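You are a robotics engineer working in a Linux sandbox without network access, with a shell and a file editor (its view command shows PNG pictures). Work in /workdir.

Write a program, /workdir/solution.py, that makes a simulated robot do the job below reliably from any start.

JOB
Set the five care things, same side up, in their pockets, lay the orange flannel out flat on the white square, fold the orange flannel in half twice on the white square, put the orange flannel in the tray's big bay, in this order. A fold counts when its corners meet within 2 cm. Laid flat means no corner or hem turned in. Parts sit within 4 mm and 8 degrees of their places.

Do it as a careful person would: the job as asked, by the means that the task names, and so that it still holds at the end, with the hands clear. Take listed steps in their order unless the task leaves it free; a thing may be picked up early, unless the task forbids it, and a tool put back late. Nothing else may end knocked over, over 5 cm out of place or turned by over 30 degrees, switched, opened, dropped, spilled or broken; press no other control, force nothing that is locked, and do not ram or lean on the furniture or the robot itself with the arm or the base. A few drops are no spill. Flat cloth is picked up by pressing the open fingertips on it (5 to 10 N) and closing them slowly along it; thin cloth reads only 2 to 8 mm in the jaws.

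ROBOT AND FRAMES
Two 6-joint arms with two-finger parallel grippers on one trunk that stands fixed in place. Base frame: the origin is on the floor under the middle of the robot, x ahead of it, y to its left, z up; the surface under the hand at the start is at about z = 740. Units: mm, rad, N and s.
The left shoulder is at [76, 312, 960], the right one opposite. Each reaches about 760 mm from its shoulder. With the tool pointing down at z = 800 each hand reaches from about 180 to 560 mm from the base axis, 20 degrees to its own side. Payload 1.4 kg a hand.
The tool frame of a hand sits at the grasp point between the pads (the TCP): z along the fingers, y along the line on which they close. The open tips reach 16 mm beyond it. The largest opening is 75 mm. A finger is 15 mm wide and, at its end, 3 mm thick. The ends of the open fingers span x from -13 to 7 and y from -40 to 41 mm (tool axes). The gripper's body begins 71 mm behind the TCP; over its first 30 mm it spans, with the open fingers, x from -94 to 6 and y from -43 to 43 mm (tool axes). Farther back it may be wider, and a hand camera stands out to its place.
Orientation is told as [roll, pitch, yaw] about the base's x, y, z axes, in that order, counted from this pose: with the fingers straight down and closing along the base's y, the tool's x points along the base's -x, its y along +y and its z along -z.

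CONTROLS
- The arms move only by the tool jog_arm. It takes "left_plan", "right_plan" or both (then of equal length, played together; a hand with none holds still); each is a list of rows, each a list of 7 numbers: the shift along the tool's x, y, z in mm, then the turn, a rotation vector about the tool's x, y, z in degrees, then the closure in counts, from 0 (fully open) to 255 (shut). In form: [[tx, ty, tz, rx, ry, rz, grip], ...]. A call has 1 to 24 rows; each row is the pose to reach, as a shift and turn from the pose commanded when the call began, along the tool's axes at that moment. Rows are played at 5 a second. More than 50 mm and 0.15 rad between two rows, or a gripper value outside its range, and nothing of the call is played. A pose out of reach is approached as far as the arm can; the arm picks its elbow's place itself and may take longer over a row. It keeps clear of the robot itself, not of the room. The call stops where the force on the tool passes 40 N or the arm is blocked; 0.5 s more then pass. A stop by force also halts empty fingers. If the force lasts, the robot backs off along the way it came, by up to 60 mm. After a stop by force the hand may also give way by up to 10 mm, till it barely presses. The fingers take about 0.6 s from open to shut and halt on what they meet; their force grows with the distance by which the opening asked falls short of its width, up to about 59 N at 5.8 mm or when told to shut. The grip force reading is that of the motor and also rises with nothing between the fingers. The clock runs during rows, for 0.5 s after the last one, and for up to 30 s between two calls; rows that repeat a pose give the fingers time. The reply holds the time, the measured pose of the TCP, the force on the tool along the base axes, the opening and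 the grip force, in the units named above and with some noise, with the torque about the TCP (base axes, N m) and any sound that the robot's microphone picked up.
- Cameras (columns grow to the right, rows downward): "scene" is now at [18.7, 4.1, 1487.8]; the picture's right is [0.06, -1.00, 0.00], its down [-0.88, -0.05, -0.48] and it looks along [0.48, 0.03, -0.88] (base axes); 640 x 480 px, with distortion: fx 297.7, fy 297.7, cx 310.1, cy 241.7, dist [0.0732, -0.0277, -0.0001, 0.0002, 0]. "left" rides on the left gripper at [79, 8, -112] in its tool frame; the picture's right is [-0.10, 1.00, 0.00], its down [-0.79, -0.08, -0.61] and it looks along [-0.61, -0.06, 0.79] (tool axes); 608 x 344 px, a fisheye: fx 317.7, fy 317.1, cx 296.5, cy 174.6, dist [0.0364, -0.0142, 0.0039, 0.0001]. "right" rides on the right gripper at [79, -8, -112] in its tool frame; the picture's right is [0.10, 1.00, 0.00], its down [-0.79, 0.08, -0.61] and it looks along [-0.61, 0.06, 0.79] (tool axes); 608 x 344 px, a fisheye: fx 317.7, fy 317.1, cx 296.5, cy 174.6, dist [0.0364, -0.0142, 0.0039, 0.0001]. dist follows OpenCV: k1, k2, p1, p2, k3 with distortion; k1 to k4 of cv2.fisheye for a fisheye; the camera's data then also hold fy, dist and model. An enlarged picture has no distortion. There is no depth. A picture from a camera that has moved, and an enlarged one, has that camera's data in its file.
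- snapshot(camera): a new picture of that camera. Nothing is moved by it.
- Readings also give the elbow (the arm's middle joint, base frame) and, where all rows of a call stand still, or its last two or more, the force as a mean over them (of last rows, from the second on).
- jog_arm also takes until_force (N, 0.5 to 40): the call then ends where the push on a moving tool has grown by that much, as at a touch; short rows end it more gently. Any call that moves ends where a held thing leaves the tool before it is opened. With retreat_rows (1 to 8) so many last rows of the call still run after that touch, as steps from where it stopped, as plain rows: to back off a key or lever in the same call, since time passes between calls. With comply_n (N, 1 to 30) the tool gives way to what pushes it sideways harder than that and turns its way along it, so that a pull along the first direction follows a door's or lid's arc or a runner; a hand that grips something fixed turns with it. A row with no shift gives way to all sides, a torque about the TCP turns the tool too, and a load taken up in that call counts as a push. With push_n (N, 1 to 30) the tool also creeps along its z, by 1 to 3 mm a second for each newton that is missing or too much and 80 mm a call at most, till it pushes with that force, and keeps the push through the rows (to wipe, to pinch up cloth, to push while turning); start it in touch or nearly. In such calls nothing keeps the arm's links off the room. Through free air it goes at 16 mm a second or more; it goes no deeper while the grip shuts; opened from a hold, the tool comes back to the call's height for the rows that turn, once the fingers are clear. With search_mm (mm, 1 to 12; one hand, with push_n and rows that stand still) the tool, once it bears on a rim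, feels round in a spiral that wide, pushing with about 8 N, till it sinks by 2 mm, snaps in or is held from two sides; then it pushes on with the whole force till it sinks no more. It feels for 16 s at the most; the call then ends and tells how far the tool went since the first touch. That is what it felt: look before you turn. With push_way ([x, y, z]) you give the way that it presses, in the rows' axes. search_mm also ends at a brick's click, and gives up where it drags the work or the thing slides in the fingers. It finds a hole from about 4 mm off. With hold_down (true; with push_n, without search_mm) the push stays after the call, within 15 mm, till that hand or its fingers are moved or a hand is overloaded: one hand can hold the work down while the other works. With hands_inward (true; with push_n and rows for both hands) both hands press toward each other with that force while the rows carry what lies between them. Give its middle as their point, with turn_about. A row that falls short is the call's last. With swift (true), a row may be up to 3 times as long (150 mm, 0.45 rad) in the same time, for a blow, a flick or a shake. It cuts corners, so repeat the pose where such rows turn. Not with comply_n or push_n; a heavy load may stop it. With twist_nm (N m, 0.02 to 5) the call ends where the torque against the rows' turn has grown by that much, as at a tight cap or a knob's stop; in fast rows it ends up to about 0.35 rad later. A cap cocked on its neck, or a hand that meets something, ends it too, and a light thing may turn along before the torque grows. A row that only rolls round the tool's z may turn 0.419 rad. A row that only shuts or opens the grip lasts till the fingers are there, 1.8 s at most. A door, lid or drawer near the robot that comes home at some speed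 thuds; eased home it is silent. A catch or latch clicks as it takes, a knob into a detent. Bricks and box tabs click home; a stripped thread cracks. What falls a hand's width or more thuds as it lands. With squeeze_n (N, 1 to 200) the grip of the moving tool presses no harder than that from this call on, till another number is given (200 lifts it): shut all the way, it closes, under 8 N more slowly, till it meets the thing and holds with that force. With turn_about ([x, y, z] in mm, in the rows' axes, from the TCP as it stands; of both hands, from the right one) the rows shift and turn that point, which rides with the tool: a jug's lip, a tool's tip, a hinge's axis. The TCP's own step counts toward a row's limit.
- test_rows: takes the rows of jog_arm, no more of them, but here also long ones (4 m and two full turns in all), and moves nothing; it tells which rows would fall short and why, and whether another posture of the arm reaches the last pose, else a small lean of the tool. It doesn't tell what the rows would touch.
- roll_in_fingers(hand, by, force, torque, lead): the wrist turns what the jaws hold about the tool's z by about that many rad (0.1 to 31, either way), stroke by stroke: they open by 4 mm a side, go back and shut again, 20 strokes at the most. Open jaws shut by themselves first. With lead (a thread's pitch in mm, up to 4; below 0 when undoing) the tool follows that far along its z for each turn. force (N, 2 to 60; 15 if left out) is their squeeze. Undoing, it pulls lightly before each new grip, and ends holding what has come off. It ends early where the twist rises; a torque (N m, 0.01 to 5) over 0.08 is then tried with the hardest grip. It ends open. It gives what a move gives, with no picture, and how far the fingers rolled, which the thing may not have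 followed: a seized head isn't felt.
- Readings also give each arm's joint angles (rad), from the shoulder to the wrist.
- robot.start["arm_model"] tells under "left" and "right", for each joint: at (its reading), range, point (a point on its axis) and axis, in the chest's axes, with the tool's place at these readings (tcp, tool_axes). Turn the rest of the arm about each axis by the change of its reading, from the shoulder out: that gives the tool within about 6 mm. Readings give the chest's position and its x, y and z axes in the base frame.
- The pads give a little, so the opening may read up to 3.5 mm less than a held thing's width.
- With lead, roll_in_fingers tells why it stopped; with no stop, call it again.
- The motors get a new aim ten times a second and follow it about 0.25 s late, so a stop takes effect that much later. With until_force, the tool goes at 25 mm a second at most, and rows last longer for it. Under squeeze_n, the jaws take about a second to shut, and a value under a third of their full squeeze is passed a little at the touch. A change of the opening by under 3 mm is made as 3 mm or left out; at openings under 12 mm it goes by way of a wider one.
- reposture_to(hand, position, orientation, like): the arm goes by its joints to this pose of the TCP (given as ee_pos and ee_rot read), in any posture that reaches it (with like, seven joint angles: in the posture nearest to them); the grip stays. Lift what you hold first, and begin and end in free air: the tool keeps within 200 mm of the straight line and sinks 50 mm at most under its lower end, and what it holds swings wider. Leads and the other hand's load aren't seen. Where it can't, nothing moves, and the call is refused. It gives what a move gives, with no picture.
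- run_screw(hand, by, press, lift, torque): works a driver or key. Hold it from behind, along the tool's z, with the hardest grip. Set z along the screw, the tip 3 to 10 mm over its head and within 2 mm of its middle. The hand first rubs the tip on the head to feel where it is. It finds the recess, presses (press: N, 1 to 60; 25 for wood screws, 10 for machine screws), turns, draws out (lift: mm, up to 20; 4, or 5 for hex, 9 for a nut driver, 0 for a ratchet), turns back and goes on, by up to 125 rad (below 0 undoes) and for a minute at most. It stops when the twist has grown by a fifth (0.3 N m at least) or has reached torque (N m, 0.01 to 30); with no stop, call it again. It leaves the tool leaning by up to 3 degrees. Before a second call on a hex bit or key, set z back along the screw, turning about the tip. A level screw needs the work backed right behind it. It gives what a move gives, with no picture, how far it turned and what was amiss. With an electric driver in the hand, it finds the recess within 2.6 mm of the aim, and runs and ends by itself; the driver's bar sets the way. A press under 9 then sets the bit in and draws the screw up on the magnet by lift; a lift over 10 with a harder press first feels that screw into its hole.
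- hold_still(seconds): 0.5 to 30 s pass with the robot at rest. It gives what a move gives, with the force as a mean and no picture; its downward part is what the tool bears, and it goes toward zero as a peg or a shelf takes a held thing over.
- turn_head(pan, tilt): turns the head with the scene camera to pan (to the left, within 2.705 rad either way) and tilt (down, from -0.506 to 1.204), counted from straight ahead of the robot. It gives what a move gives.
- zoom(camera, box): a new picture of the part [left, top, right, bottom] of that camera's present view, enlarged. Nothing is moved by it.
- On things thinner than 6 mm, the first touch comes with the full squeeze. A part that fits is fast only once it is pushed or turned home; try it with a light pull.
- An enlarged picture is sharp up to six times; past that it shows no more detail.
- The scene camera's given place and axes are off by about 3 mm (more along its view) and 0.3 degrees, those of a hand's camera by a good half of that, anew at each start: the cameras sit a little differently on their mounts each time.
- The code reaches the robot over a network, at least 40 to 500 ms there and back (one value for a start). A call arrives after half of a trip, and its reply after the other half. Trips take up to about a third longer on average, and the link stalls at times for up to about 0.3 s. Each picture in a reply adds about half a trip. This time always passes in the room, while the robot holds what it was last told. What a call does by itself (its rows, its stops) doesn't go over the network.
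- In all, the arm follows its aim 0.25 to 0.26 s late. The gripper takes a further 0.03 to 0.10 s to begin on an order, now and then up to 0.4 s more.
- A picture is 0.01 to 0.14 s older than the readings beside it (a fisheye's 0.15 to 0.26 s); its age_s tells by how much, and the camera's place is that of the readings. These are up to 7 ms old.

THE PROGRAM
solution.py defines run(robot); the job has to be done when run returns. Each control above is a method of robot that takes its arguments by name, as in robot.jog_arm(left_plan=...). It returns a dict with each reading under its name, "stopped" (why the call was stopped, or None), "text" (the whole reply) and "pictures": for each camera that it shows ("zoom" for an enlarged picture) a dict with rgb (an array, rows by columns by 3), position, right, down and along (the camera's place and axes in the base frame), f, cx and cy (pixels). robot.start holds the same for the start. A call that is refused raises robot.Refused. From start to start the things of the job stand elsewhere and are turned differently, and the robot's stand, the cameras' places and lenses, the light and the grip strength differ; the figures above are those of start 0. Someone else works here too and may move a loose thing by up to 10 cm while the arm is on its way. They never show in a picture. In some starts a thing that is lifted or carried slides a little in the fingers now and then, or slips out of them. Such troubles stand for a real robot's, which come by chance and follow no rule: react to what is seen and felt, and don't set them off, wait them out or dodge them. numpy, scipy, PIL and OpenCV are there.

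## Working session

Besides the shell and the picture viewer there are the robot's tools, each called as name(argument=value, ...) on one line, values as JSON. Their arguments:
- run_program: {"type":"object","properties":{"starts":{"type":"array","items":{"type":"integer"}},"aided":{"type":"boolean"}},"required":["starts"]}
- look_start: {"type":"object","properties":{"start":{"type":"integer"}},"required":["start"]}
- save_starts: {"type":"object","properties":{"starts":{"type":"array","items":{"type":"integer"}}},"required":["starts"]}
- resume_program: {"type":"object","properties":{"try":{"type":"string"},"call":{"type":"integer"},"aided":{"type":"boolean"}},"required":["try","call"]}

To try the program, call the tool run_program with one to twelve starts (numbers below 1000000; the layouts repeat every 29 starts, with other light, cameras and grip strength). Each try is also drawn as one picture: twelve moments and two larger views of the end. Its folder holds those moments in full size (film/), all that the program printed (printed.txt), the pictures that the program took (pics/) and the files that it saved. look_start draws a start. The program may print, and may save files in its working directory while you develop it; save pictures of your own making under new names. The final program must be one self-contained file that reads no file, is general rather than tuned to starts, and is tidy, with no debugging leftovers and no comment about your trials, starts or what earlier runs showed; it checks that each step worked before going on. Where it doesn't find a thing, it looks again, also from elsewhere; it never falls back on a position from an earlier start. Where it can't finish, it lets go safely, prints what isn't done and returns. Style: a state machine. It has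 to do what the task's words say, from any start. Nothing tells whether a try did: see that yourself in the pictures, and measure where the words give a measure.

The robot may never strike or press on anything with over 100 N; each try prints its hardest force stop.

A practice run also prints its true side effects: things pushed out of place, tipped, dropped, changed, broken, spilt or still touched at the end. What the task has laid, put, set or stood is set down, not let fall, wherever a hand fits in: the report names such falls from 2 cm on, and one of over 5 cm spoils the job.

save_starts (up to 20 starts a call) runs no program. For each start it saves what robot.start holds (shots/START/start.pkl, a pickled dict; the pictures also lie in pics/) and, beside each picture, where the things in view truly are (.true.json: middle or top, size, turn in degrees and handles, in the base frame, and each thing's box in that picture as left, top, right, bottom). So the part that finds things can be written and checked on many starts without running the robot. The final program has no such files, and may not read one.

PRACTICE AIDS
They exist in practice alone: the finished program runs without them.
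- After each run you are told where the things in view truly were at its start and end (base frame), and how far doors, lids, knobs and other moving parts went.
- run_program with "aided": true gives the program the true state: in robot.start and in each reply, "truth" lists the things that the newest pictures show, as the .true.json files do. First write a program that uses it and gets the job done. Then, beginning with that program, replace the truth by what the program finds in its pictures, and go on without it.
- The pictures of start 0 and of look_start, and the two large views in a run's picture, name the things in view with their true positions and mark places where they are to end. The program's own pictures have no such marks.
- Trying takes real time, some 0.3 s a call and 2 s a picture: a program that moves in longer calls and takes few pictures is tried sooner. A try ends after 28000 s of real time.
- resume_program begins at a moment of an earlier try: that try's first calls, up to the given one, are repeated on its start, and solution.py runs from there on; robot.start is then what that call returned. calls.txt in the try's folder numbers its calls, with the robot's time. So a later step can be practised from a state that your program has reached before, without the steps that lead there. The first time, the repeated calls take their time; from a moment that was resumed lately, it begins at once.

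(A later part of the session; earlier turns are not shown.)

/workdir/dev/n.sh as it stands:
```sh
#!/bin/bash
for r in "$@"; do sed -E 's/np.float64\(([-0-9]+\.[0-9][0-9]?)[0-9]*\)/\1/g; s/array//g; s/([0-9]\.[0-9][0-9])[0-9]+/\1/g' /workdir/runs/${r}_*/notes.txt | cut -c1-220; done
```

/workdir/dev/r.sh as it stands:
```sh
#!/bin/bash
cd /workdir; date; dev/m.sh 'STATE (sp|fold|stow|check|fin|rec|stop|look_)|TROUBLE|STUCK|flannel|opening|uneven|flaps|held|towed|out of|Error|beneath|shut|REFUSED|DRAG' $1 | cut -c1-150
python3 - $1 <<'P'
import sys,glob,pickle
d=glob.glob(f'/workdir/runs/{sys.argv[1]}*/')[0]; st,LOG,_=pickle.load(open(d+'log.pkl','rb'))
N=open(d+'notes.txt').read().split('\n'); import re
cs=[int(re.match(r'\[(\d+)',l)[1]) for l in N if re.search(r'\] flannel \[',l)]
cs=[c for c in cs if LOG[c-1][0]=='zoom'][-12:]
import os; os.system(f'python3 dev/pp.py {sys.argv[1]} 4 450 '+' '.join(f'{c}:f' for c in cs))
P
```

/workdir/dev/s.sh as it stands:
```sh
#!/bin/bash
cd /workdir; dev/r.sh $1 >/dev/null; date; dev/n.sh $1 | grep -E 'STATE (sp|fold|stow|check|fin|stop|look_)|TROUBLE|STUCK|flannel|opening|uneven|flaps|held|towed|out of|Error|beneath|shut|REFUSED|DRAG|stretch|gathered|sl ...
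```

View /workdir/runs/161_start149/film.png

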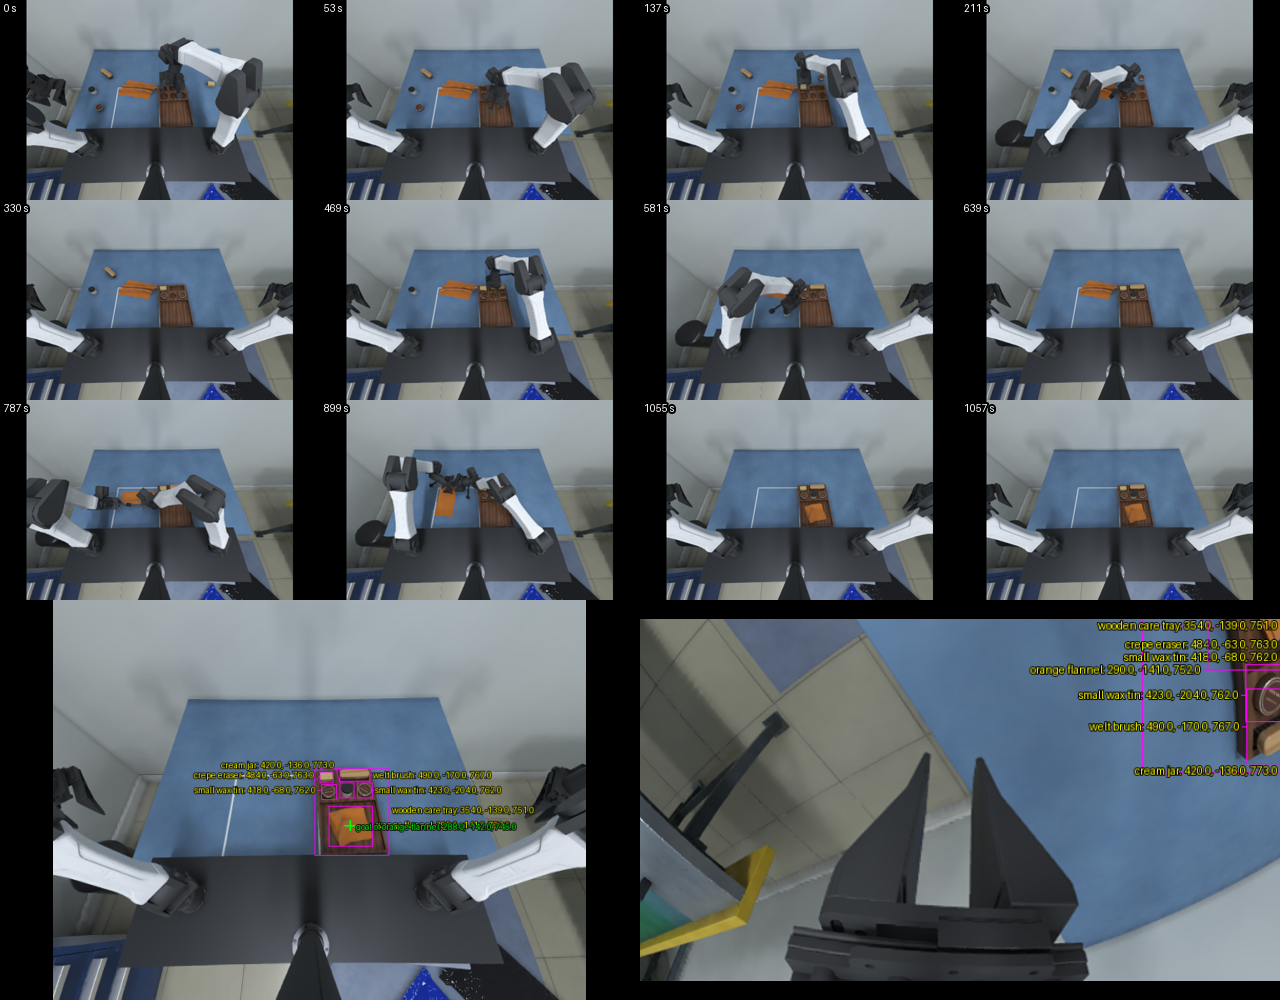

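```bash
cd /workdir && dev/n.sh 161 | cut -c1-200 | grep -v "borne\|gathered" | head -330 | tail -300 | grep -v "^\[[0-9]*\] sight" | head -260
```

```text
[45] carry 51.73 0 [45.0, 45.0, 45.0, 45.0, 45.0, 45.0, 71.0, 71.0, 71.0, 71.0, 71.0, 71.0, 71.0, 71.0, 67.0, 67.0, 67.0, 67.0, 67.0]
[48] load 0.78 [-0.71, 0.65, 2.69] [-0.0, -0.18, -0.07]
[49] settle [1.8, -0.37, 1.63] [0.11, 0.22, 0.11] [2.0, 6.0, 5.0, -9.0, 10.0, 10.0] [-0.4, -1.3, -5.7, 2.8, -0.4, -2.8] [1.0, 1.0, 1.0, -1.0, 1.0, 1.0]
[50] settle [1.21, -0.84, 0.52] [0.16, 0.49, -0.27] [2.0, 5.0, -0.0, -7.0, 10.0, 7.0] [0.7, -5.3, 7.1, -10.7, 1.2, 4.4] [1.0, 1.0, 1.0, -1.0, 1.0, 1.0]
[51] settle [-0.55, 0.95, 0.11] [-0.12, 0.05, 0.27] [2.0, 2.0, 4.0, -13.0, 10.0, 10.0] [-0.1, -3.5, 6.8, -2.9, 2.1, -4.7] [1.0, 1.0, 1.0, -1.0, 1.0, 1.0]
[52] settle [1.0, -0.21, 0.21] [-0.03, -0.19, -0.39] [2.0, -0.0, 8.0, -15.0, 12.0, 7.0] [-1.5, 6.0, -13.5, 10.8, -1.6, 5.8] [1.0, 1.0, 1.0, -1.0, 1.0, 1.0]
[53] load 0.78 [-1.12, -0.03, 1.36] [0.02, -0.44, -0.0]
[53] aim [-1.9, 2.94, 20.9] [0.11, 0.35, 0.05] tray [1.8, -3.0, 20.9] 
[54] settle [-1.54, -0.73, -0.61] [-0.12, -0.06, 0.0] [1.0, 3.0, 0.0, -8.0, 11.0, 11.0] [3.1, -0.4, 4.6, -1.7, 1.9, 3.2] [1.0, 1.0, 1.0, -1.0, 1.0, 1.0]
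[55] settle [1.53, 0.72, -0.78] [0.2, 0.13, 0.28] [4.0, 3.0, 4.0, -10.0, 12.0, 14.0] [-3.2, 2.3, -2.4, -3.7, -3.0, -8.5] [1.0, 1.0, 1.0, -1.0, 1.0, 1.0]
[56] settle [0.52, 0.35, -0.02] [-0.03, -0.0, -0.1] [2.0, 4.0, 3.0, -12.0, 11.0, 8.0] [-1.1, 1.2, -2.7, 1.9, 0.1, 0.8] [1.0, 1.0, 1.0, -1.0, 1.0, 1.0]
[57] load 0.78 [-1.03, 0.09, 1.32] [-0.08, 0.08, -0.02]
[57] aim [0.49, -1.82, 19.32] [0.12, 0.09, 0.19] tray [-0.5, 1.7, 19.3] 
[58] settle [-0.33, -0.26, -0.33] [0.05, -0.11, -0.08] [2.0, 4.0, 3.0, -12.0, 11.0, 8.0] [-0.0, 1.5, -1.2, 1.4, -1.8, 1.6] [1.0, 1.0, 1.0, -1.0, 1.0, 1.0]
[59] load 0.78 [-1.15, 0.1, 1.67] [0.05, -0.44, -0.02]
[59] aim [-1.11, 0.13, 19.78] [0.09, 0.14, 0.04] tray [1.1, -0.2, 19.8] 
[60] lowered [0.33, -0.2, 12.87] True [1.8, 0.5, 4.3]
[61] lowered [0.39, 0.05, 12.34] True [-2.4, -0.9, 2.4]
[63] load 0.79 [-1.25, 0.16, 1.58] [-0.03, -0.05, -0.04]
[64] settle [1.43, 0.08, 2.6] [0.16, 0.11, 0.18] [2.0, 4.0, 3.0, -12.0, 11.0, 8.0] [-1.2, -4.2, -3.9, 5.1, -2.1, -4.7] [1.0, 1.0, 1.0, -1.0, 1.0, 1.0]
[65] settle [-0.72, -0.32, -1.82] [-0.18, -0.08, -0.22] [1.0, 0.0, -1.0, -7.0, 9.0, 4.0] [1.3, 4.7, -1.0, -0.7, 2.4, 5.3] [1.0, 1.0, 1.0, -1.0, 1.0, 1.0]
[66] settle [-1.4, 0.31, -0.57] [-0.04, 0.04, -0.32] [2.0, 3.0, -1.0, -8.0, 10.0, 7.0] [0.4, -4.9, 13.0, -8.1, 0.9, 6.0] [1.0, 1.0, 1.0, -1.0, 1.0, 1.0]
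[67] settle [0.2, 0.28, 0.27] [0.06, -0.0, 0.17] [2.0, 0.0, 6.0, -13.0, 11.0, 11.0] [-0.7, -0.5, -0.1, 0.5, -1.1, -3.7] [1.0, 1.0, 1.0, -1.0, 1.0, 1.0]
[68] load 0.78 [-1.18, 0.12, 1.83] [0.07, -0.51, -0.03]
[68] aim [-1.1, 0.51, 20.91] [-0.29, 0.06, -0.24] tray [1.0, -0.5, 20.9] 
[69] lowered [1.73, -0.26, 1.57] False [-0.63, -0.81, 6.74]
[71] STATE look 143.2
[75] tray [348.03, -136.58] 2.84 0.8
[75] pocket crepe eraser 0.95 0.17 1.0
[75] STATE plan 149.1
[75] STATE carry 149.1
[75] LEG wax tin left 0.24 0 (66, 69) [326.61, 393.33] [410.54, -64.4] 0.63
[77] settle [2.27, 0.91, 2.02] [-0.24, 0.24, 0.03] [2.0, 6.0, 5.0, -9.0, 10.0, 10.0] [0.6, -4.0, -7.3, 7.0, -4.1, 1.2] [1.0, 1.0, 1.0, -1.0, 1.0, 1.0]
[78] spot wax tin [-8.1, 3.2, -1.6] 0.0 0.92
[79] settle [2.34, 0.4, 2.25] [-0.17, 0.13, -0.13] [2.0, 6.0, 5.0, -9.0, 10.0, 10.0] [0.0, -4.4, -8.9, 10.9, -3.1, -2.2] [1.0, 1.0, 1.0, -1.0, 1.0, 1.0]
[80] settle [-0.2, 0.24, -0.68] [-0.17, 0.09, -0.13] [2.0, 2.0, -3.0, 1.0, 7.0, 8.0] [-0.5, 0.8, 2.8, -5.1, -3.3, -2.7] [1.0, 1.0, 1.0, -1.0, 1.0, 1.0]
[81] spot wax tin [-8.0, 2.4, -1.9] 0.0 0.92
[82] at grasp [0.22, 0.59, 0.4] None
[83] closed 52.5 20.0 [8.46, 0.0, 27.7]
[83] carry 60.55 -100 [43.0, 43.0, 43.0, 43.0, 43.0, 43.0, 43.0, 43.0, 43.0, 43.0, 43.0, 43.0, 43.0, 43.0, 43.0, 43.0, 43.0, 43.0, 61.0, 61.0, 61.0, 61.0, 61.0, 61.0, 61.0, 65.0, 65.0, 65.0, 65.0, 65.
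[87] load 0.73 [-4.41, 0.14, -1.01] [-2.44, -1.12, 0.09]
[88] settle [-1.35, 1.55, 2.84] [-0.24, -0.08, 0.11] [2.0, 2.0, -3.0, 1.0, 7.0, 8.0] [1.5, -12.9, 15.2, -0.8, -3.8, 3.3] [1.0, 1.0, 1.0, -1.0, 1.0, 1.0]
[89] settle [2.51, -0.66, -1.01] [-0.13, 0.33, -0.23] [3.0, -10.0, 11.0, 0.0, 4.0, 11.0] [-1.6, 8.4, -14.4, 0.3, -2.9, -5.5] [1.0, 1.0, 1.0, -1.0, 1.0, 1.0]
[90] settle [-0.03, 0.75, -0.87] [0.22, 0.29, 0.05] [2.0, -5.0, 2.0, 0.0, 2.0, 8.0] [2.6, -6.1, 15.6, -14.8, 4.3, 3.4] [1.0, 1.0, 1.0, -1.0, 1.0, 1.0]
[91] settle [-0.64, -0.4, 1.59] [-0.06, -0.08, 0.11] [4.0, -8.0, 11.0, -9.0, 5.0, 10.0] [-1.3, -5.6, 5.2, 1.9, -1.5, 0.6] [1.0, 1.0, 1.0, -1.0, 1.0, 1.0]
[92] load 0.73 [-1.8, -0.87, 0.51] [-2.27, -0.61, 0.26]
[92] aim [1.63, 5.12, 19.94] [0.18, 0.06, -0.0] tray [5.3, 0.4, 20.0] 
[93] settle [1.93, 0.14, 0.15] [0.08, 0.32, -0.26] [3.0, -12.0, 14.0, -7.0, 4.0, 10.0] [1.2, 2.2, -6.4, -1.3, 1.6, -3.5] [1.0, 1.0, 1.0, -1.0, 1.0, 1.0]
[94] settle [2.71, 0.98, 2.66] [0.05, 0.19, 0.07] [4.0, -10.0, 9.0, -9.0, 5.0, 7.0] [2.1, 3.4, -19.5, 12.8, 1.2, 3.3] [1.0, 1.0, 1.0, -1.0, 1.0, 1.0]
[95] settle [-2.05, -0.64, -3.43] [-0.02, -0.26, 0.29] [5.0, -8.0, -3.0, -1.0, 6.0, 9.0] [-1.8, 3.8, 7.7, -6.8, -0.9, 3.4] [1.0, 1.0, 1.0, -1.0, 1.0, 1.0]
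[96] settle [-0.43, -0.53, -0.15] [0.07, 0.04, -0.26] [4.0, -5.0, 2.0, -5.0, 5.0, 11.0] [-0.2, -3.0, 6.8, -4.4, 1.1, -4.8] [1.0, 1.0, 1.0, -1.0, 1.0, 1.0]
[97] load 0.73 [-1.21, -0.41, 0.57] [-2.29, -0.54, 0.29]
[97] aim [1.7, -0.48, 19.5] [-0.02, 0.18, 0.0] tray [0.1, -1.6, 19.5] 
[98] settle [0.61, -0.18, 1.4] [0.01, 0.11, 0.11] [4.0, -5.0, 2.0, -5.0, 5.0, 11.0] [-0.4, -3.2, 0.2, 1.0, 0.0, 1.5] [1.0, 1.0, 1.0, -1.0, 1.0, 1.0]
[99] settle [-0.93, -0.37, -2.42] [0.0, -0.09, -0.33] [4.0, -8.0, 2.0, -4.0, 5.0, 12.0] [-0.2, 3.5, 3.6, -5.4, -0.0, -6.0] [1.0, 1.0, 1.0, -1.0, 1.0, 1.0]
[100] settle [-1.43, -0.2, -1.17] [0.03, -0.0, 0.16] [4.0, -6.0, 4.0, -7.0, 5.0, 9.0] [-0.5, -5.1, 15.9, -10.7, 0.2, 2.4] [1.0, 1.0, 1.0, -1.0, 1.0, 1.0]
[101] settle [0.5, 0.03, 0.71] [-0.07, 0.01, -0.23] [4.0, -9.0, 13.0, -14.0, 5.0, 10.0] [-0.0, 0.5, -4.2, 3.5, -1.4, -3.9] [1.0, 1.0, 1.0, -1.0, 1.0, 1.0]
[102] load 0.72 [-0.87, -0.41, 0.26] [-2.22, -0.45, 0.29]
[102] aim [-0.29, 0.26, 18.81] [0.05, -0.01, 0.0] tray [0.1, 0.4, 18.8] 
[103] lowered [-0.58, 0.11, 3.44] True [-2.46, 2.53, 6.65]
[105] STATE look 217.3
[109] tray [348.04, -136.53] 2.84 0.78
[109] pocket crepe eraser 0.91 0.32 1.0
[109] pocket wax tin 2.3 0.0 1.0
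[109] STATE plan 223.7
[109] STATE carry 223.7
[109] LEG wax tin right 0.36 0 (66, -69) [589.43, -216.46] [417.37, -202.18] 0.73
[111] settle [-4.5, -2.71, -0.03] [0.41, -0.67, 0.4] [2.0, 0.0, -4.0, -13.0, 11.0, 11.0] [3.6, -5.6, 14.8, 2.9, -6.0, -3.5] [1.0, 1.0, -1.0, -1.0, 1.0, 1.0]
[112] spot wax tin [-1.7, -1.4, -0.6] 0.0 0.99
[113] settle [-0.4, -0.47, -0.35] [-0.09, -0.01, 0.35] [5.0, -5.0, 10.0, -10.0, 5.0, 8.0] [1.9, -0.3, 2.6, -1.9, 2.1, -4.2] [1.0, 1.0, -1.0, -1.0, 1.0, 1.0]
[114] spot wax tin [-1.8, -1.4, -0.7] 0.0 1.0
[115] at grasp [0.77, -0.99, -1.11] None
[116] closed 52.5 25.1 [10.19, 0.0, 28.79]
[116] carry 30.69 100 [45.0, 45.0, 45.0, 45.0, 45.0, 45.0, 45.0, 66.0, 67.0, 67.0, 67.0, 67.0, 67.0, 67.0]
[119] load 0.83 [-0.23, -0.43, 0.96] [-0.45, 0.14, 0.16]
[120] settle [6.88, -0.17, 0.97] [-0.16, 1.06, -0.11] [5.0, -5.0, 20.0, -10.0, 5.0, 8.0] [1.4, -1.4, -11.1, -5.9, 3.2, 3.1] [1.0, 1.0, 1.0, -1.0, 1.0, 1.0]
[121] settle [1.97, 0.41, 0.46] [-0.1, 0.17, 0.27] [6.0, -6.0, 10.0, -15.0, 8.0, 11.0] [0.2, 0.5, -5.9, 2.6, 1.7, -4.4] [1.0, 1.0, 1.0, -1.0, 1.0, 1.0]
[122] settle [-1.05, -1.11, -0.68] [-0.04, -0.14, -0.16] [6.0, -6.0, 6.0, -14.0, 9.0, 8.0] [3.0, 1.8, 1.8, -0.9, 1.6, 5.7] [1.0, 1.0, 1.0, -1.0, 1.0, 1.0]
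[123] settle [0.33, -0.26, 0.84] [0.12, -0.22, 0.21] [8.0, -5.0, 7.0, -14.0, 10.0, 11.0] [0.3, 0.2, -5.8, 9.8, -2.1, -3.3] [1.0, 1.0, 1.0, -1.0, 1.0, 1.0]
[124] load 0.83 [-0.33, -0.15, 0.71] [-0.5, 0.16, 0.16]
[124] aim [0.31, 0.64, 19.48] [0.11, -0.35, 0.0] tray [0.4, 0.8, 19.5] 
[125] lowered [-0.69, 0.32, 1.42] True [-2.23, -1.12, 9.14]
[127] STATE look 264.8
[131] tray [348.03, -136.5] 2.85 0.77
[131] pocket crepe eraser 0.98 0.29 1.0
[131] pocket wax tin 2.35 0.0 1.0
[131] pocket wax tin 0.55 0.0 1.0
[131] STATE plan 269.8
[131] STATE carry 269.8
[131] LEG welt brush left 0.7 0 None [630.04, 399.29] [340.0, 210.0] 3.58
[133] settle [-3.04, 0.71, -0.84] [0.33, -0.24, -0.09] [-0.0, -9.0, 3.0, -14.0, -15.0, -10.0] [3.9, 8.4, -7.8, 9.4, 3.5, 6.1] [-1.0, 1.0, -1.0, -1.0, -1.0, -1.0]
[134] spot welt brush [-0.1, -0.2, -0.1] 0.01 0.0
[134] TROUBLE the welt brush is not where it was
[136] STATE look 281.7
[139] tray [348.03, -136.51] 2.84 0.77
[139] pocket crepe eraser 0.94 0.31 1.0
[139] pocket wax tin 2.33 0.0 1.0
[139] pocket wax tin 0.57 0.0 1.0
[140] look welt brush [36.0, 112.0, 37.0] [691.82, 374.09, 740.0] 135.66 0.94
[140] STATE plan 285.6
[140] STATE drag 285.6
[140] DRAG welt brush False left [684.15, 314.76, 763.56] [0.53, 0.06, -0.85] [-47.29, 44.6, -0.0] [683.69, 389.91]
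[142] settle [2.41, -0.43, -0.75] [0.24, -0.02, 0.24] [-0.0, -9.0, 13.0, -14.0, -15.0, -10.0] [4.2, 5.4, -7.5, -1.7, 3.0, 7.5] [-1.0, 1.0, 1.0, -1.0, -1.0, -1.0]
[143] settle [-1.1, 0.95, -0.03] [-0.44, -0.1, -0.27] [3.0, -4.0, 7.0, -15.0, -12.0, -3.0] [-1.5, 3.0, -7.1, 11.9, -0.3, -5.3] [-1.0, 1.0, 1.0, -1.0, -1.0, -1.0]
[144] TROUBLE the welt brush is not where it was
[144] STATE recover 299.0
[144] STATE look 299.0
[147] tray [348.03, -136.51] 2.84 0.77
[147] pocket crepe eraser 0.96 0.29 1.0
[147] pocket wax tin 2.34 0.0 1.0
[147] pocket wax tin 0.56 0.0 1.0
[148] look welt brush [36.0, 112.0, 37.0] [691.88, 374.13, 740.0] 135.64 0.95
[148] STATE plan 304.8
[148] STATE drag 304.8
[148] DRAG welt brush True left [722.75, 377.75, 785.91] [0.74, 0.09, -0.67] [-44.69, -5.24, -0.0] [647.18, 368.89]
[150] pressed None (([ -4.23,   0.46, -14.18]), ([0.75, 0.29, 0.09]))
[151] pressed None (([  6.56,   0.49  , -26.26  ]), ([-2.05, -0.14,  2.22]))
[152] pressed None (([  7.61,   0.75, -28.33]), ([-0.64, -0.35,  4.56]))
[153] drawn None (([17.57,  4.60,  0.48]), ([4.22, 0.13, 5.33]))
[154] STATE look 324.8
[158] tray [348.02, -136.5] 2.84 0.77
[158] pocket crepe eraser 0.96 0.35 1.0
[158] pocket wax tin 2.35 0.0 1.0
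[158] pocket wax tin 0.56 0.0 1.0
[159] look welt brush [36.0, 112.0, 37.0] [643.23, 373.42, 740.0] 135.51 0.93
[159] STATE plan 330.2
[159] STATE carry 330.2
[159] LEG welt brush left 0.7 0 None [643.23, 373.42] [340.0, 210.0] 3.64
[161] settle [-3.75, -4.53, -4.34] [0.73, -0.45, -0.58] [3.0, -4.0, -3.0, -15.0, -12.0, -3.0] [-4.2, 6.8, 5.8, 1.5, 2.8, -6.9] [-1.0, 1.0, -1.0, -1.0, -1.0, -1.0]
[162] spot welt brush [-12.5, 7.2, -1.5] 0.02 0.98
[163] settle [-1.05, -0.68, -1.34] [0.36, -0.33, 0.04] [-0.0, 2.0, 2.0, -14.0, -9.0, -9.0] [-0.9, 7.9, -11.4, 12.6, 0.9, 4.1] [-1.0, 1.0, -1.0, -1.0, -1.0, -1.0]
[164] settle [-0.23, -0.82, 0.24] [0.02, -0.02, -0.37] [-1.0, 9.0, -8.0, -3.0, -9.0, -6.0] [-0.3, -2.4, 4.2, -1.3, -0.2, -6.4] [-1.0, 1.0, -1.0, -1.0, -1.0, -1.0]
[165] spot welt brush [-12.3, 7.1, -2.7] 0.01 1.0
[166] at grasp [0.6, 0.66, 0.46] None
[167] closed 35.1 24.8 [19.74, 0.0, 29.79]
[167] carry 52.24 -100 [50.0, 50.0, 67.0, 67.0, 67.0, 67.0, 68.0, 68.0, 68.0, 68.0, 68.0, 68.0, 68.0, 68.0, 68.0, 68.0, 50.0, 50.0, 50.0, 50.0, 50.0, 50.0, 50.0, 50.0, 50.0, 50.0]
[171] load 0.7 [-2.08, 0.98, 5.35] [0.52, 0.35, -0.46]
[172] settle [1.76, 3.48, 2.38] [-0.53, 0.3, 0.67] [-1.0, 9.0, 2.0, -3.0, -9.0, -6.0] [4.1, -6.3, -5.1, 1.6, 4.0, 8.6] [-1.0, 1.0, 1.0, -1.0, -1.0, -1.0]
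[173] settle [0.43, -0.38, -0.89] [-0.08, -0.13, -0.0] [3.0, 3.0, -3.0, -1.0, -5.0, 2.0] [-4.6, -1.8, 4.2, -7.8, -3.0, -7.0] [-1.0, 1.0, 1.0, -1.0, -1.0, -1.0]
[176] STATE look 371.2
[180] tray [348.04, -136.51] 2.84 0.77
[180] pocket crepe eraser 0.95 0.25 1.0
[180] pocket wax tin 2.33 0.0 1.0
[180] pocket wax tin 0.57 0.0 1.0
[181] look welt brush [36.0, 112.0, 37.0] [342.47, 210.85, 740.0] 139.79 0.93
[181] STATE plan 376.4
[181] STATE carry 376.4
[181] LEG welt brush right 0.54 0 (133, -37.4) [342.47, 210.85] [482.73, -167.28] 1.52
[184] settle [0.73, 1.39, 1.23] [-0.05, -0.16, -0.48] [4.0, -4.0, -6.0, -8.0, -11.0, -11.0] [-3.3, -1.1, -4.8, 8.6, -1.5, 5.9] [-1.0, 1.0, -1.0, -1.0, -1.0, -1.0]
[185] spot welt brush [3.6, 5.4, 3.2] 0.01 0.96
[186] settle [0.55, 0.36, 2.23] [-0.25, -0.39, -0.63] [4.0, -4.0, -6.0, -8.0, -11.0, -11.0] [-0.4, 0.9, -13.3, 20.1, 2.7, 11.6] [-1.0, 1.0, -1.0, -1.0, -1.0, -1.0]
[187] settle [-4.56, 1.25, 0.5] [0.15, -0.52, 0.32] [4.0, -4.0, -18.0, 10.0, -9.0, -0.0] [-1.6, -10.9, 25.7, -6.2, -5.2, -6.0] [-1.0, 1.0, -1.0, -1.0, -1.0, -1.0]
[188] settle [0.51, 0.07, -1.56] [0.02, 0.38, -0.1] [3.0, -10.0, -3.0, 6.0, -12.0, -4.0] [-0.4, 0.5, 5.7, -12.7, 0.6, 0.5] [-1.0, 1.0, -1.0, -1.0, -1.0, -1.0]
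[189] spot welt brush [3.4, 5.5, 3.2] 0.01 0.95
[190] at grasp [0.05, -0.13, -0.82] None
[191] closed 35.7 19.2 [16.85, 0.0, 33.44]
[191] carry 115.09 0 [51.0, 69.0, 69.0, 69.0, 69.0, 69.0, 69.0, 69.0, 69.0, 69.0, 73.0, 73.0, 89.0, 89.0, 89.0, 89.0, 89.0, 89.0, 89.0, 89.0, 89.0, 89.0, 89.0, 89.0, 89.0, 89.0, 89.0, 89.0]
[195] load 0.57 [-0.52, -0.08, -1.62] [6.66, 0.36, 0.07]
[196] settle [0.2, 3.2, -1.55] [-0.33, 0.4, 0.2] [3.0, -10.0, 7.0, 6.0, -12.0, -4.0] [-1.7, 8.0, -7.5, -7.3, -5.9, -2.1] [-1.0, 1.0, 1.0, -1.0, -1.0, -1.0]
[197] settle [0.91, 0.01, 0.01] [-0.13, 0.11, 0.24] [2.0, -3.0, 1.0, -1.0, -17.0, -6.0] [1.3, -3.1, 4.4, -4.6, -1.5, -1.6] [-1.0, 1.0, 1.0, -1.0, -1.0, -1.0]
[198] settle [-0.22, 0.18, 0.42] [-0.12, 0.3, 0.18] [2.0, -5.0, 3.0, -3.0, -18.0, -7.0] [-2.6, -2.8, 4.4, -3.5, -4.9, -4.8] [-1.0, 1.0, 1.0, -1.0, -1.0, -1.0]
[199] load 0.83 [0.8, -1.31, -4.04] [1.6, 0.34, -1.72]
[199] aim [-1.59, 1.19, 22.7] [0.28, 0.03, -0.03] tray [1.7, -1.2, 22.7] 
[200] settle [0.33, -0.1, 0.06] [0.0, 0.04, 0.09] [2.0, -5.0, 3.0, -3.0, -18.0, -7.0] [0.4, -0.8, 0.7, 0.1, -0.8, -1.2] [-1.0, 1.0, 1.0, -1.0, -1.0, -1.0]
[201] load 0.84 [-1.08, -0.59, -1.33] [2.98, 0.46, -2.32]
[201] aim [-0.97, 1.95, 20.16] [0.26, -0.27, 0.05] tray [0.9, -2.0, 20.2] 
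[202] settle [1.18, 0.18, 0.26] [0.09, 0.04, -0.05] [2.0, -5.0, 3.0, -3.0, -18.0, -7.0] [1.8, 1.3, -5.4, 5.2, -0.9, 2.1] [-1.0, 1.0, 1.0, -1.0, -1.0, -1.0]
[203] settle [-0.51, 0.07, 0.28] [0.01, 0.16, 0.07] [4.0, -4.0, -2.0, 1.0, -19.0, -5.0] [-2.4, -0.3, 0.7, 0.4, -3.0, -3.5] [-1.0, 1.0, 1.0, -1.0, -1.0, -1.0]
[204] load 0.83 [-1.14, -0.1, 0.18] [2.9, 0.44, -2.32]
[204] aim [0.11, 0.77, 19.89] [-0.14, 0.31, -0.11] tray [-0.0, -0.7, 19.9] 
[205] lowered [2.47, 0.13, 6.21] True [-2.03, -1.47, 10.47]
[206] lowered [2.96, -1.25, 4.83] False [-0.35, -2.33, 9.81]
[208] STATE look 438.4
[212] tray [348.05, -136.41] 2.89 0.71
[212] pocket crepe eraser 1.06 0.36 1.0
[212] pocket wax tin 2.45 0.0 1.0
[212] pocket wax tin 0.44 0.0 1.0
[212] pocket welt brush 3.68 0.08 1.0
[212] caught [(5.4, 0.92), (13.4, 0.87), (5.3, 1.0), (5.0, 1.0), (3.3, 0.5)]
[212] STATE plan 444.8
[212] STATE carry 444.8
[212] LEG welt brush right 0.0 0 (133, -37.4) [477.99, -168.54] [482.76, -167.06] 0.53
[214] settle [-3.55, 0.94, -2.07] [-0.05, -0.6, -0.03] [4.0, -4.0, -2.0, 1.0, -19.0, -5.0] [-4.4, 4.2, 2.7, -4.1, 10.0, -3.8] [-1.0, 1.0, 1.0, -1.0, -1.0, -1.0]
[215] spot welt brush [3.8, -4.0, -0.4] 0.02 1.0
[216] settle [-1.02, -0.31, -2.31] [-0.07, -0.19, -0.15] [0.0, 0.0, 1.0, -3.0, -10.0, -8.0] [-0.7, 0.8, 8.7, -9.4, 3.4, 2.0] [-1.0, 1.0, 1.0, -1.0, -1.0, -1.0]
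[217] settle [0.46, 1.54, 1.85] [-0.25, -0.08, -0.03] [-1.0, 1.0, 9.0, -11.0, -7.0, -6.0] [0.8, 0.9, -9.1, 4.8, 2.6, 1.3] [-1.0, 1.0, 1.0, -1.0, -1.0, -1.0]
[218] settle [0.76, 0.54, 0.43] [0.02, 0.34, 0.11] [-0.0, 1.0, 3.0, -8.0, -5.0, -6.0] [-0.8, 0.3, -3.4, 1.6, -5.8, -2.9] [-1.0, 1.0, 1.0, -1.0, -1.0, -1.0]
[219] spot welt brush [3.5, -4.5, -0.6] 0.02 0.99
[220] at grasp [-0.67, -0.55, -1.08] None
[221] closed 35.5 24.8 [3.25, 0.0, 36.65]
[221] carry 9.22 0 [74.0, 74.0, 74.0]
[224] load 0.71 [-4.9, -0.78, 4.02] [0.41, 0.1, -0.02]
[225] settle [-0.49, 1.41, 0.92] [-0.07, 0.09, 0.04] [-0.0, 1.0, 3.0, -8.0, -5.0, -6.0] [-2.5, 1.5, -6.8, 3.9, -1.3, -3.1] [-1.0, 1.0, 1.0, -1.0, -1.0, -1.0]
[226] settle [-0.23, -1.11, -1.36] [0.22, -0.07, 0.14] [-2.0, 3.0, -3.0, -5.0, -6.0, -8.0] [0.5, 1.2, 3.8, -0.7, -0.2, -2.0] [-1.0, 1.0, 1.0, -1.0, -1.0, -1.0]
[227] settle [0.35, -0.28, -0.39] [-0.29, 0.14, -0.02] [-2.0, 3.0, -1.0, -5.0, -6.0, -10.0] [0.7, -5.5, 11.4, -11.4, -0.7, 1.1] [-1.0, 1.0, 1.0, -1.0, -1.0, -1.0]
[228] load 0.71 [-1.16, 0.17, 2.4] [0.44, 0.15, -0.11]
[228] aim [-1.13, 1.87, 18.54] [-0.97, 0.18, 0.45] tray [-1.2, 1.4, 18.6] 
[229] settle [0.47, -0.54, 0.53] [0.05, 0.03, 0.22] [-2.0, 3.0, -1.0, -5.0, -6.0, -10.0] [1.2, -2.4, 2.1, 1.2, -1.0, -2.8] [-1.0, 1.0, 1.0, -1.0, -1.0, -1.0]
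[230] settle [0.69, 0.47, -0.19] [0.1, -0.03, -0.07] [-1.0, 1.0, 1.0, -4.0, -7.0, -12.0] [1.1, 5.0, -8.4, 5.5, -0.2, 2.1] [-1.0, 1.0, 1.0, -1.0, -1.0, -1.0]
[231] settle [0.45, 0.25, -0.7] [-0.35, 0.07, -0.05] [-0.0, 4.0, -4.0, -1.0, -7.0, -11.0] [1.1, -3.4, 8.9, -11.6, 0.6, 2.1] [-1.0, 1.0, 1.0, -1.0, -1.0, -1.0]
[232] settle [-0.46, 0.71, 0.47] [0.15, -0.02, -0.01] [0.0, 2.0, 2.0, -8.0, -7.0, -10.0] [-1.7, 4.1, -9.3, 8.3, -0.7, -1.7] [-1.0, 1.0, 1.0, -1.0, -1.0, -1.0]
[233] load 0.69 [-0.67, 0.08, 0.47] [0.44, 0.16, -0.07]
[233] aim [-0.16, -0.65, 18.46] [-0.18, -0.0, 0.01] tray [-0.3, -1.2, 18.4] 
[234] lowered [0.56, 0.58, 1.5] False [-0.42, 0.99, 4.28]
[236] STATE look 497.6
[239] tray [348.05, -136.42] 2.89 0.71
[239] pocket crepe eraser 1.07 0.23 1.0
[239] pocket wax tin 2.46 0.0 1.0
[239] pocket wax tin 0.44 0.0 1.0
[239] pocket welt brush 1.68 0.21 1.0
[239] STATE plan 503.0
[239] STATE carry 503.0
[239] LEG cream jar left 0.12 0 None [462.04, 468.06] [280.0, 60.0] 1.02
[241] settle [-1.1, 0.43, -1.0] [-0.4, 0.06, -0.58] [3.0, 3.0, -3.0, -1.0, -5.0, 2.0] [-0.6, -4.6, 12.6, -9.3, -7.1, -10.7] [-1.0, 1.0, 1.0, -1.0, -1.0, -1.0]
[242] spot cream jar [-4.5, 8.0, -0.2] 0.0 0.13
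[242] TROUBLE the cream jar is not where it was
[244] STATE look 513.9
[247] tray [348.06, -136.42] 2.89 0.71
[247] pocket crepe eraser 1.02 0.28 1.0
[247] pocket wax tin 2.44 0.0 1.0
[247] pocket wax tin 0.43 0.0 1.0
[247] pocket welt brush 1.68 0.19 1.0
[248] look cream jar [43.0, 43.0, 48.0] [462.08, 468.04, 740.0] 1.8 0.88
[248] look cream jar [43.0, 48.0, 43.0] [433.68, 445.65, 740.0] 53.45 0.17
[248] look cream jar [43.0, 48.0, 43.0] [433.1, 444.72, 740.0] 85.84 0.09
[248] look cream jar [43.0, 48.0, 43.0] [434.06, 439.55, 740.0] 134.65 0.14
[248] look cream jar [43.0, 48.0, 43.0] [440.05, 440.95, 740.0] -175.24 0.11
[248] look cream jar [43.0, 48.0, 43.0] [440.72, 440.34, 740.0] -133.95 0.19
[248] look cream jar [43.0, 48.0, 43.0] [435.33, 445.66, 740.0] -98.13 0.05
[248] look cream jar [43.0, 48.0, 43.0] [439.38, 441.94, 740.0] -38.19 0.22
[248] look cream jar [43.0, 48.0, 43.0] [438.95, 441.04, 740.0] 8.23 0.08
[248] STATE plan 516.7
[248] STATE carry 516.7
[248] LEG cream jar left 0.12 0 None [462.08, 468.04] [280.0, 60.0] 1.74
[250] settle [0.68, 1.47, 0.3] [-0.37, 0.5, -0.68] [3.0, 3.0, -3.0, -1.0, -5.0, 2.0] [1.3, -7.5, 11.1, -10.1, -8.9, -10.4] [-1.0, 1.0, 1.0, -1.0, -1.0, -1.0]
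[251] spot cream jar [-8.1, 12.1, -1.3] 0.0 0.95
[252] settle [1.45, 1.42, -1.03] [-0.39, 0.37, -0.63] [3.0, 3.0, -3.0, -1.0, -5.0, 2.0] [1.8, 0.5, 2.1, -6.5, -8.7, -8.9] [-1.0, 1.0, 1.0, -1.0, -1.0, -1.0]
[253] settle [-1.22, 0.36, 0.03] [0.23, -0.14, 0.11] [4.0, 4.0, -1.0, -7.0, -13.0, -6.0] [1.3, -4.0, 8.0, -3.0, 4.6, 3.2] [-1.0, 1.0, 1.0, -1.0, -1.0, -1.0]
[254] spot cream jar [-1.8, 11.0, -0.6] 0.0 0.41
[254] TROUBLE the cream jar is not where it was
[256] STATE look 534.2
[259] tray [348.06, -136.42] 2.89 0.72
[259] pocket crepe eraser 1.04 0.3 1.0
[259] pocket wax tin 2.45 0.0 1.0
[259] pocket wax tin 0.43 0.0 1.0
[259] pocket welt brush 1.69 0.18 1.0
[260] look cream jar [43.0, 43.0, 48.0] [462.05, 468.06, 740.0] -1.0 0.86
[260] look cream jar [43.0, 48.0, 43.0] [433.66, 445.55, 740.0] 53.87 0.17
[260] look cream jar [43.0, 48.0, 43.0] [432.48, 444.1, 740.0] 90.97 0.1
[260] look cream jar [43.0, 48.0, 43.0] [434.93, 439.25, 740.0] 136.05 0.14
[260] look cream jar [43.0, 48.0, 43.0] [439.24, 438.02, 740.0] -176.72 0.09
[260] look cream jar [43.0, 48.0, 43.0] [440.21, 440.59, 740.0] -135.73 0.17
[260] look cream jar [43.0, 48.0, 43.0] [435.62, 446.1, 740.0] -100.48 0.08
[260] look cream jar [43.0, 48.0, 43.0] [438.47, 442.44, 740.0] -40.08 0.2
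[260] look cream jar [43.0, 48.0, 43.0] [438.15, 440.84, 740.0] 6.6 0.07
[260] STATE plan 537.0
[260] STATE carry 537.0
[260] LEG cream jar left 0.12 0 None [462.05, 468.06] [280.0, 60.0] 2.44
[262] settle [-1.11, -0.56, 0.21] [0.03, -0.1, -0.19] [4.0, 4.0, -1.0, -7.0, -13.0, -6.0] [-0.0, -3.6, 6.2, -0.8, -0.2, -3.2] [-1.0, 1.0, 1.0, -1.0, -1.0, -1.0]
[263] spot cream jar [-5.4, 8.0, 0.3] 0.0 0.13
```

```bash
cd /workdir && dev/s.sh 161 >/dev/null 2>&1; cat src/j_porter.py | head -120
```

```text
class Porter:
    """Carries out one leg: takes a thing, carries it and leaves it."""

    SQUEEZE, MARGIN, OVER_POCKET = 24, 14.0, TRAY_TOP - POCKET_FLOOR + 7

    def __init__(self, hands, leg):
        self.hands, self.table, self.leg = hands, hands.table, leg
        self.arm, self.thing, self.kind = leg.arm, leg.thing, leg.thing.kind
        self.grasp, self.heading, self.origin, self.hold = leg.grasps[0], leg.headings[0], leg.thing.T, None

    def spot(self):
        """The thing's pose as this arm reckons, from the hand's camera; it has to be near where it was seen before."""
        view, known = self.arm.picture(), self.origin
        lean = 0.12 if known[2, 3] - TABLE > 8 else 0.012
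        T, match = fit_thing(view, self.kind, known, (6, 6, 4, lean, lean, 0.15), 7.0)
        T = self.at_likely_distance(view, T, known, [1, 1, 3])
        off, turn = offset_from(T, known, self.kind)
        note('spot', self.kind.name, (T[:3, 3] - known[:3, 3]).round(1), turn, match)  #D
        if match < 0.5 or off > 15 or turn > 0.25:
            raise Trouble(f"the {self.kind.name} is not where it was")
        return T

    def at_likely_distance(self, view, seen, expected, weight, trust=0.0):
        """A picture tells the direction to a thing better than its distance: blend that with what was expected."""
        middle = [0, 0, self.grasp.height]
        ray = unit(apply(seen, middle) - view.T[:3, 3])
        pull = np.multiply(weight, ray)
        error = (pull @ (apply(expected, middle) - apply(seen, middle))) / (pull @ ray)
        return shifted(seen, ray * (error - trust * np.clip(error, -8, 8)))

    def take(self):
        """Close the jaws on the thing."""
        arm, grasp = self.arm, self.grasp
        self.thing.sure = False
        arm.grip = counts(grasp.width + grasp.SPARE_TO_TAKE)
        away = grasp.tool(self.origin, self.heading, grasp.BACK, 10)
        self.hands.travel({arm: away})
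        arm.settle(away, grasp.tool(self.origin, self.heading), 4.0, 1)
        seen = self.spot()
        self.heading += 0 if self.kind.round else wrap(yaw_of(seen) - yaw_of(self.origin), math.pi)
        near = grasp.tool(seen, self.heading, grasp.BACK * 0.7, 4)
        arm.settle(near, grasp.tool(seen, self.heading), 2.0, 3)
        seen = self.spot()
        tool = grasp.tool(seen, self.heading)
        arm.glide(near, tool, until_force=14)
        note('at grasp', (inverse(tool) @ arm.tool)[:3, 3], self.hands.link.last['stopped'])  #D
        if np.linalg.norm(arm.tool[:3, 3] - tool[:3, 3]) > 6:
            raise Trouble(f"the fingers did not get round the {self.kind.name}")
        arm.set_opening(0, 3, 5, squeeze_n=self.SQUEEZE)
        self.hold = self.squared(inverse(arm.tool) @ seen)
        note('closed', arm.opening, self.hands.link.last[arm.side + '_grasp_force'], self.hold[:3, 3])  #D
        self.check_grip()

    def squared(self, hold):
        """The pose in the jaws of a thing that they have centred and lined up with their pads."""
        closing = np.array([0.0, 1.0, 0.0])
        side = unit(closing - hold[:3, 2] * hold[1, 2]) if self.kind.round else hold[:3, self.grasp.across]
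        hold = nudged(hold, [0, 0, 0, *np.cross(side, closing * np.sign(side[1]))], PAD)
        return shifted(hold, -closing * hold[1, 3])

    def holding(self):
        return self.hold is not None and -6 < self.arm.opening - self.grasp.width < 3

    def check_grip(self, stopped=None):
        if not self.holding():
            raise Trouble(f"the {self.kind.name} is not in the jaws")
        if stopped:
            raise Trouble(stopped)

    def polar(self, T, heading, tilt):
        bearing = self.arm.bearing(T[:3, 3])
        return np.array([np.linalg.norm(T[:2, 3] - self.arm.kin.foot), bearing, wrap(heading - bearing), tilt])

    def route(self, first, last, bulge):
        """A way between two polar poses, swung out by the bulge and no higher than need be, with its cost."""
        arm, way = self.arm, []
        length = np.abs(last - first) @ [1, (first[0] + last[0]) / 2, 120, 160] + abs(bulge)
        for s in np.linspace(0, 1, 3 + int(length / 28)):
            radius, bearing, roll, tilt = first + s * (last - first) + [bulge * math.sin(math.pi * s), 0, 0, 0]
            way.append(pose(tool_axes(bearing + roll, tilt), [*(arm.kin.foot + radius * rot_z(bearing)[:2, 0]), TABLE]))
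        load = apply(self.hold, np.vstack([self.kind.hull, self.kind.hull * [1, 0.33, 1]]))
        points = np.array([apply(T, np.vstack([load, hand_points(self.grasp.width)])) for T in way])
        under = TABLE - points[:, :len(load), 2].min(1)
        heights = self.table.lifts(points, self.MARGIN, self.thing) - under
        heights[0] = max(heights[0], arm.tool[2, 3] - TABLE - under[0] + 8)
        heights[-1] = max(heights[-1], self.leg.goal[2, 3] - TABLE + (self.OVER_POCKET + 6 if self.leg.pocket else self.MARGIN))
        heights = ndimage.maximum_filter1d(heights, 5, mode="nearest")
        way = [shifted(T, UP * h) for T, h in zip(way, heights + under)]
        if any(arm.easy_joints(T, 0.4) is None for T in way):
            return math.inf, bulge, way
        return (1 + (heights / 25) ** 2).sum(), bulge, way

    def carry(self):
        """Carry the thing to just over its goal, round what stands in the way rather than high over it."""
        arm, leg = self.arm, self.leg
        first = self.polar(arm.tool, self.heading, self.grasp.tilt)
        last = self.polar(leg.grasps[1].tool(leg.goal, leg.headings[1]), leg.headings[1], leg.grasps[1].tilt)
        cost, _, way = min(self.route(first, last, bulge) for bulge in (0, -50, 50, -100, 100, -160))
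        note('carry', cost, _, np.array([T[2, 3] - TABLE for T in way]).round())  #D
        self.check_grip(arm.move(way[0], step=12, lead=arm.offset))
        self.check_grip(arm.move(*way[1:], step=35, rest=3, lead=arm.offset))
        self.heading, self.grasp = leg.headings[1], leg.grasps[1]
        if self.kind is not self.grasp.kind:
            self.hold = self.hold @ self.kind.own
            self.kind = self.thing.kind = self.grasp.kind

    def look_at_load(self):
        """Measure how the thing sits in the jaws, and give its goal as this arm reckons."""
        arm, view = self.arm, self.arm.picture()
        expected = view.tool @ self.hold
        T, match = fit_thing(view, self.kind, expected, (4, 1, 4, 0.02, 0.08, 0.03), axes=view.tool[:3, :3])
        if match < 0.55:
            T, match = self.search_jaws(view, match) or (T, match)
        note('load', match, (inverse(view.tool) @ T)[:3, 3] - self.hold[:3, 3], np.degrees(rotvec(T[:3, :3] @ expected[:3, :3].T)))  #D
        if match > 0.45:
            trust = self.kind.ranging * (match > 0.62)
            if np.linalg.norm(np.cross(T[:3, 2], expected[:3, 2])) < 0.07:
                T = nudged(T, [0, 0, 0, *rotvec(expected[:3, :3] @ T[:3, :3].T)], apply(T, [0, 0, self.grasp.height]))
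            self.hold = inverse(view.tool) @ self.at_likely_distance(view, T, expected, [1, 1, 0.15], trust)
        self.thing.T, goal = view.tool @ self.hold, self.leg.goal
```

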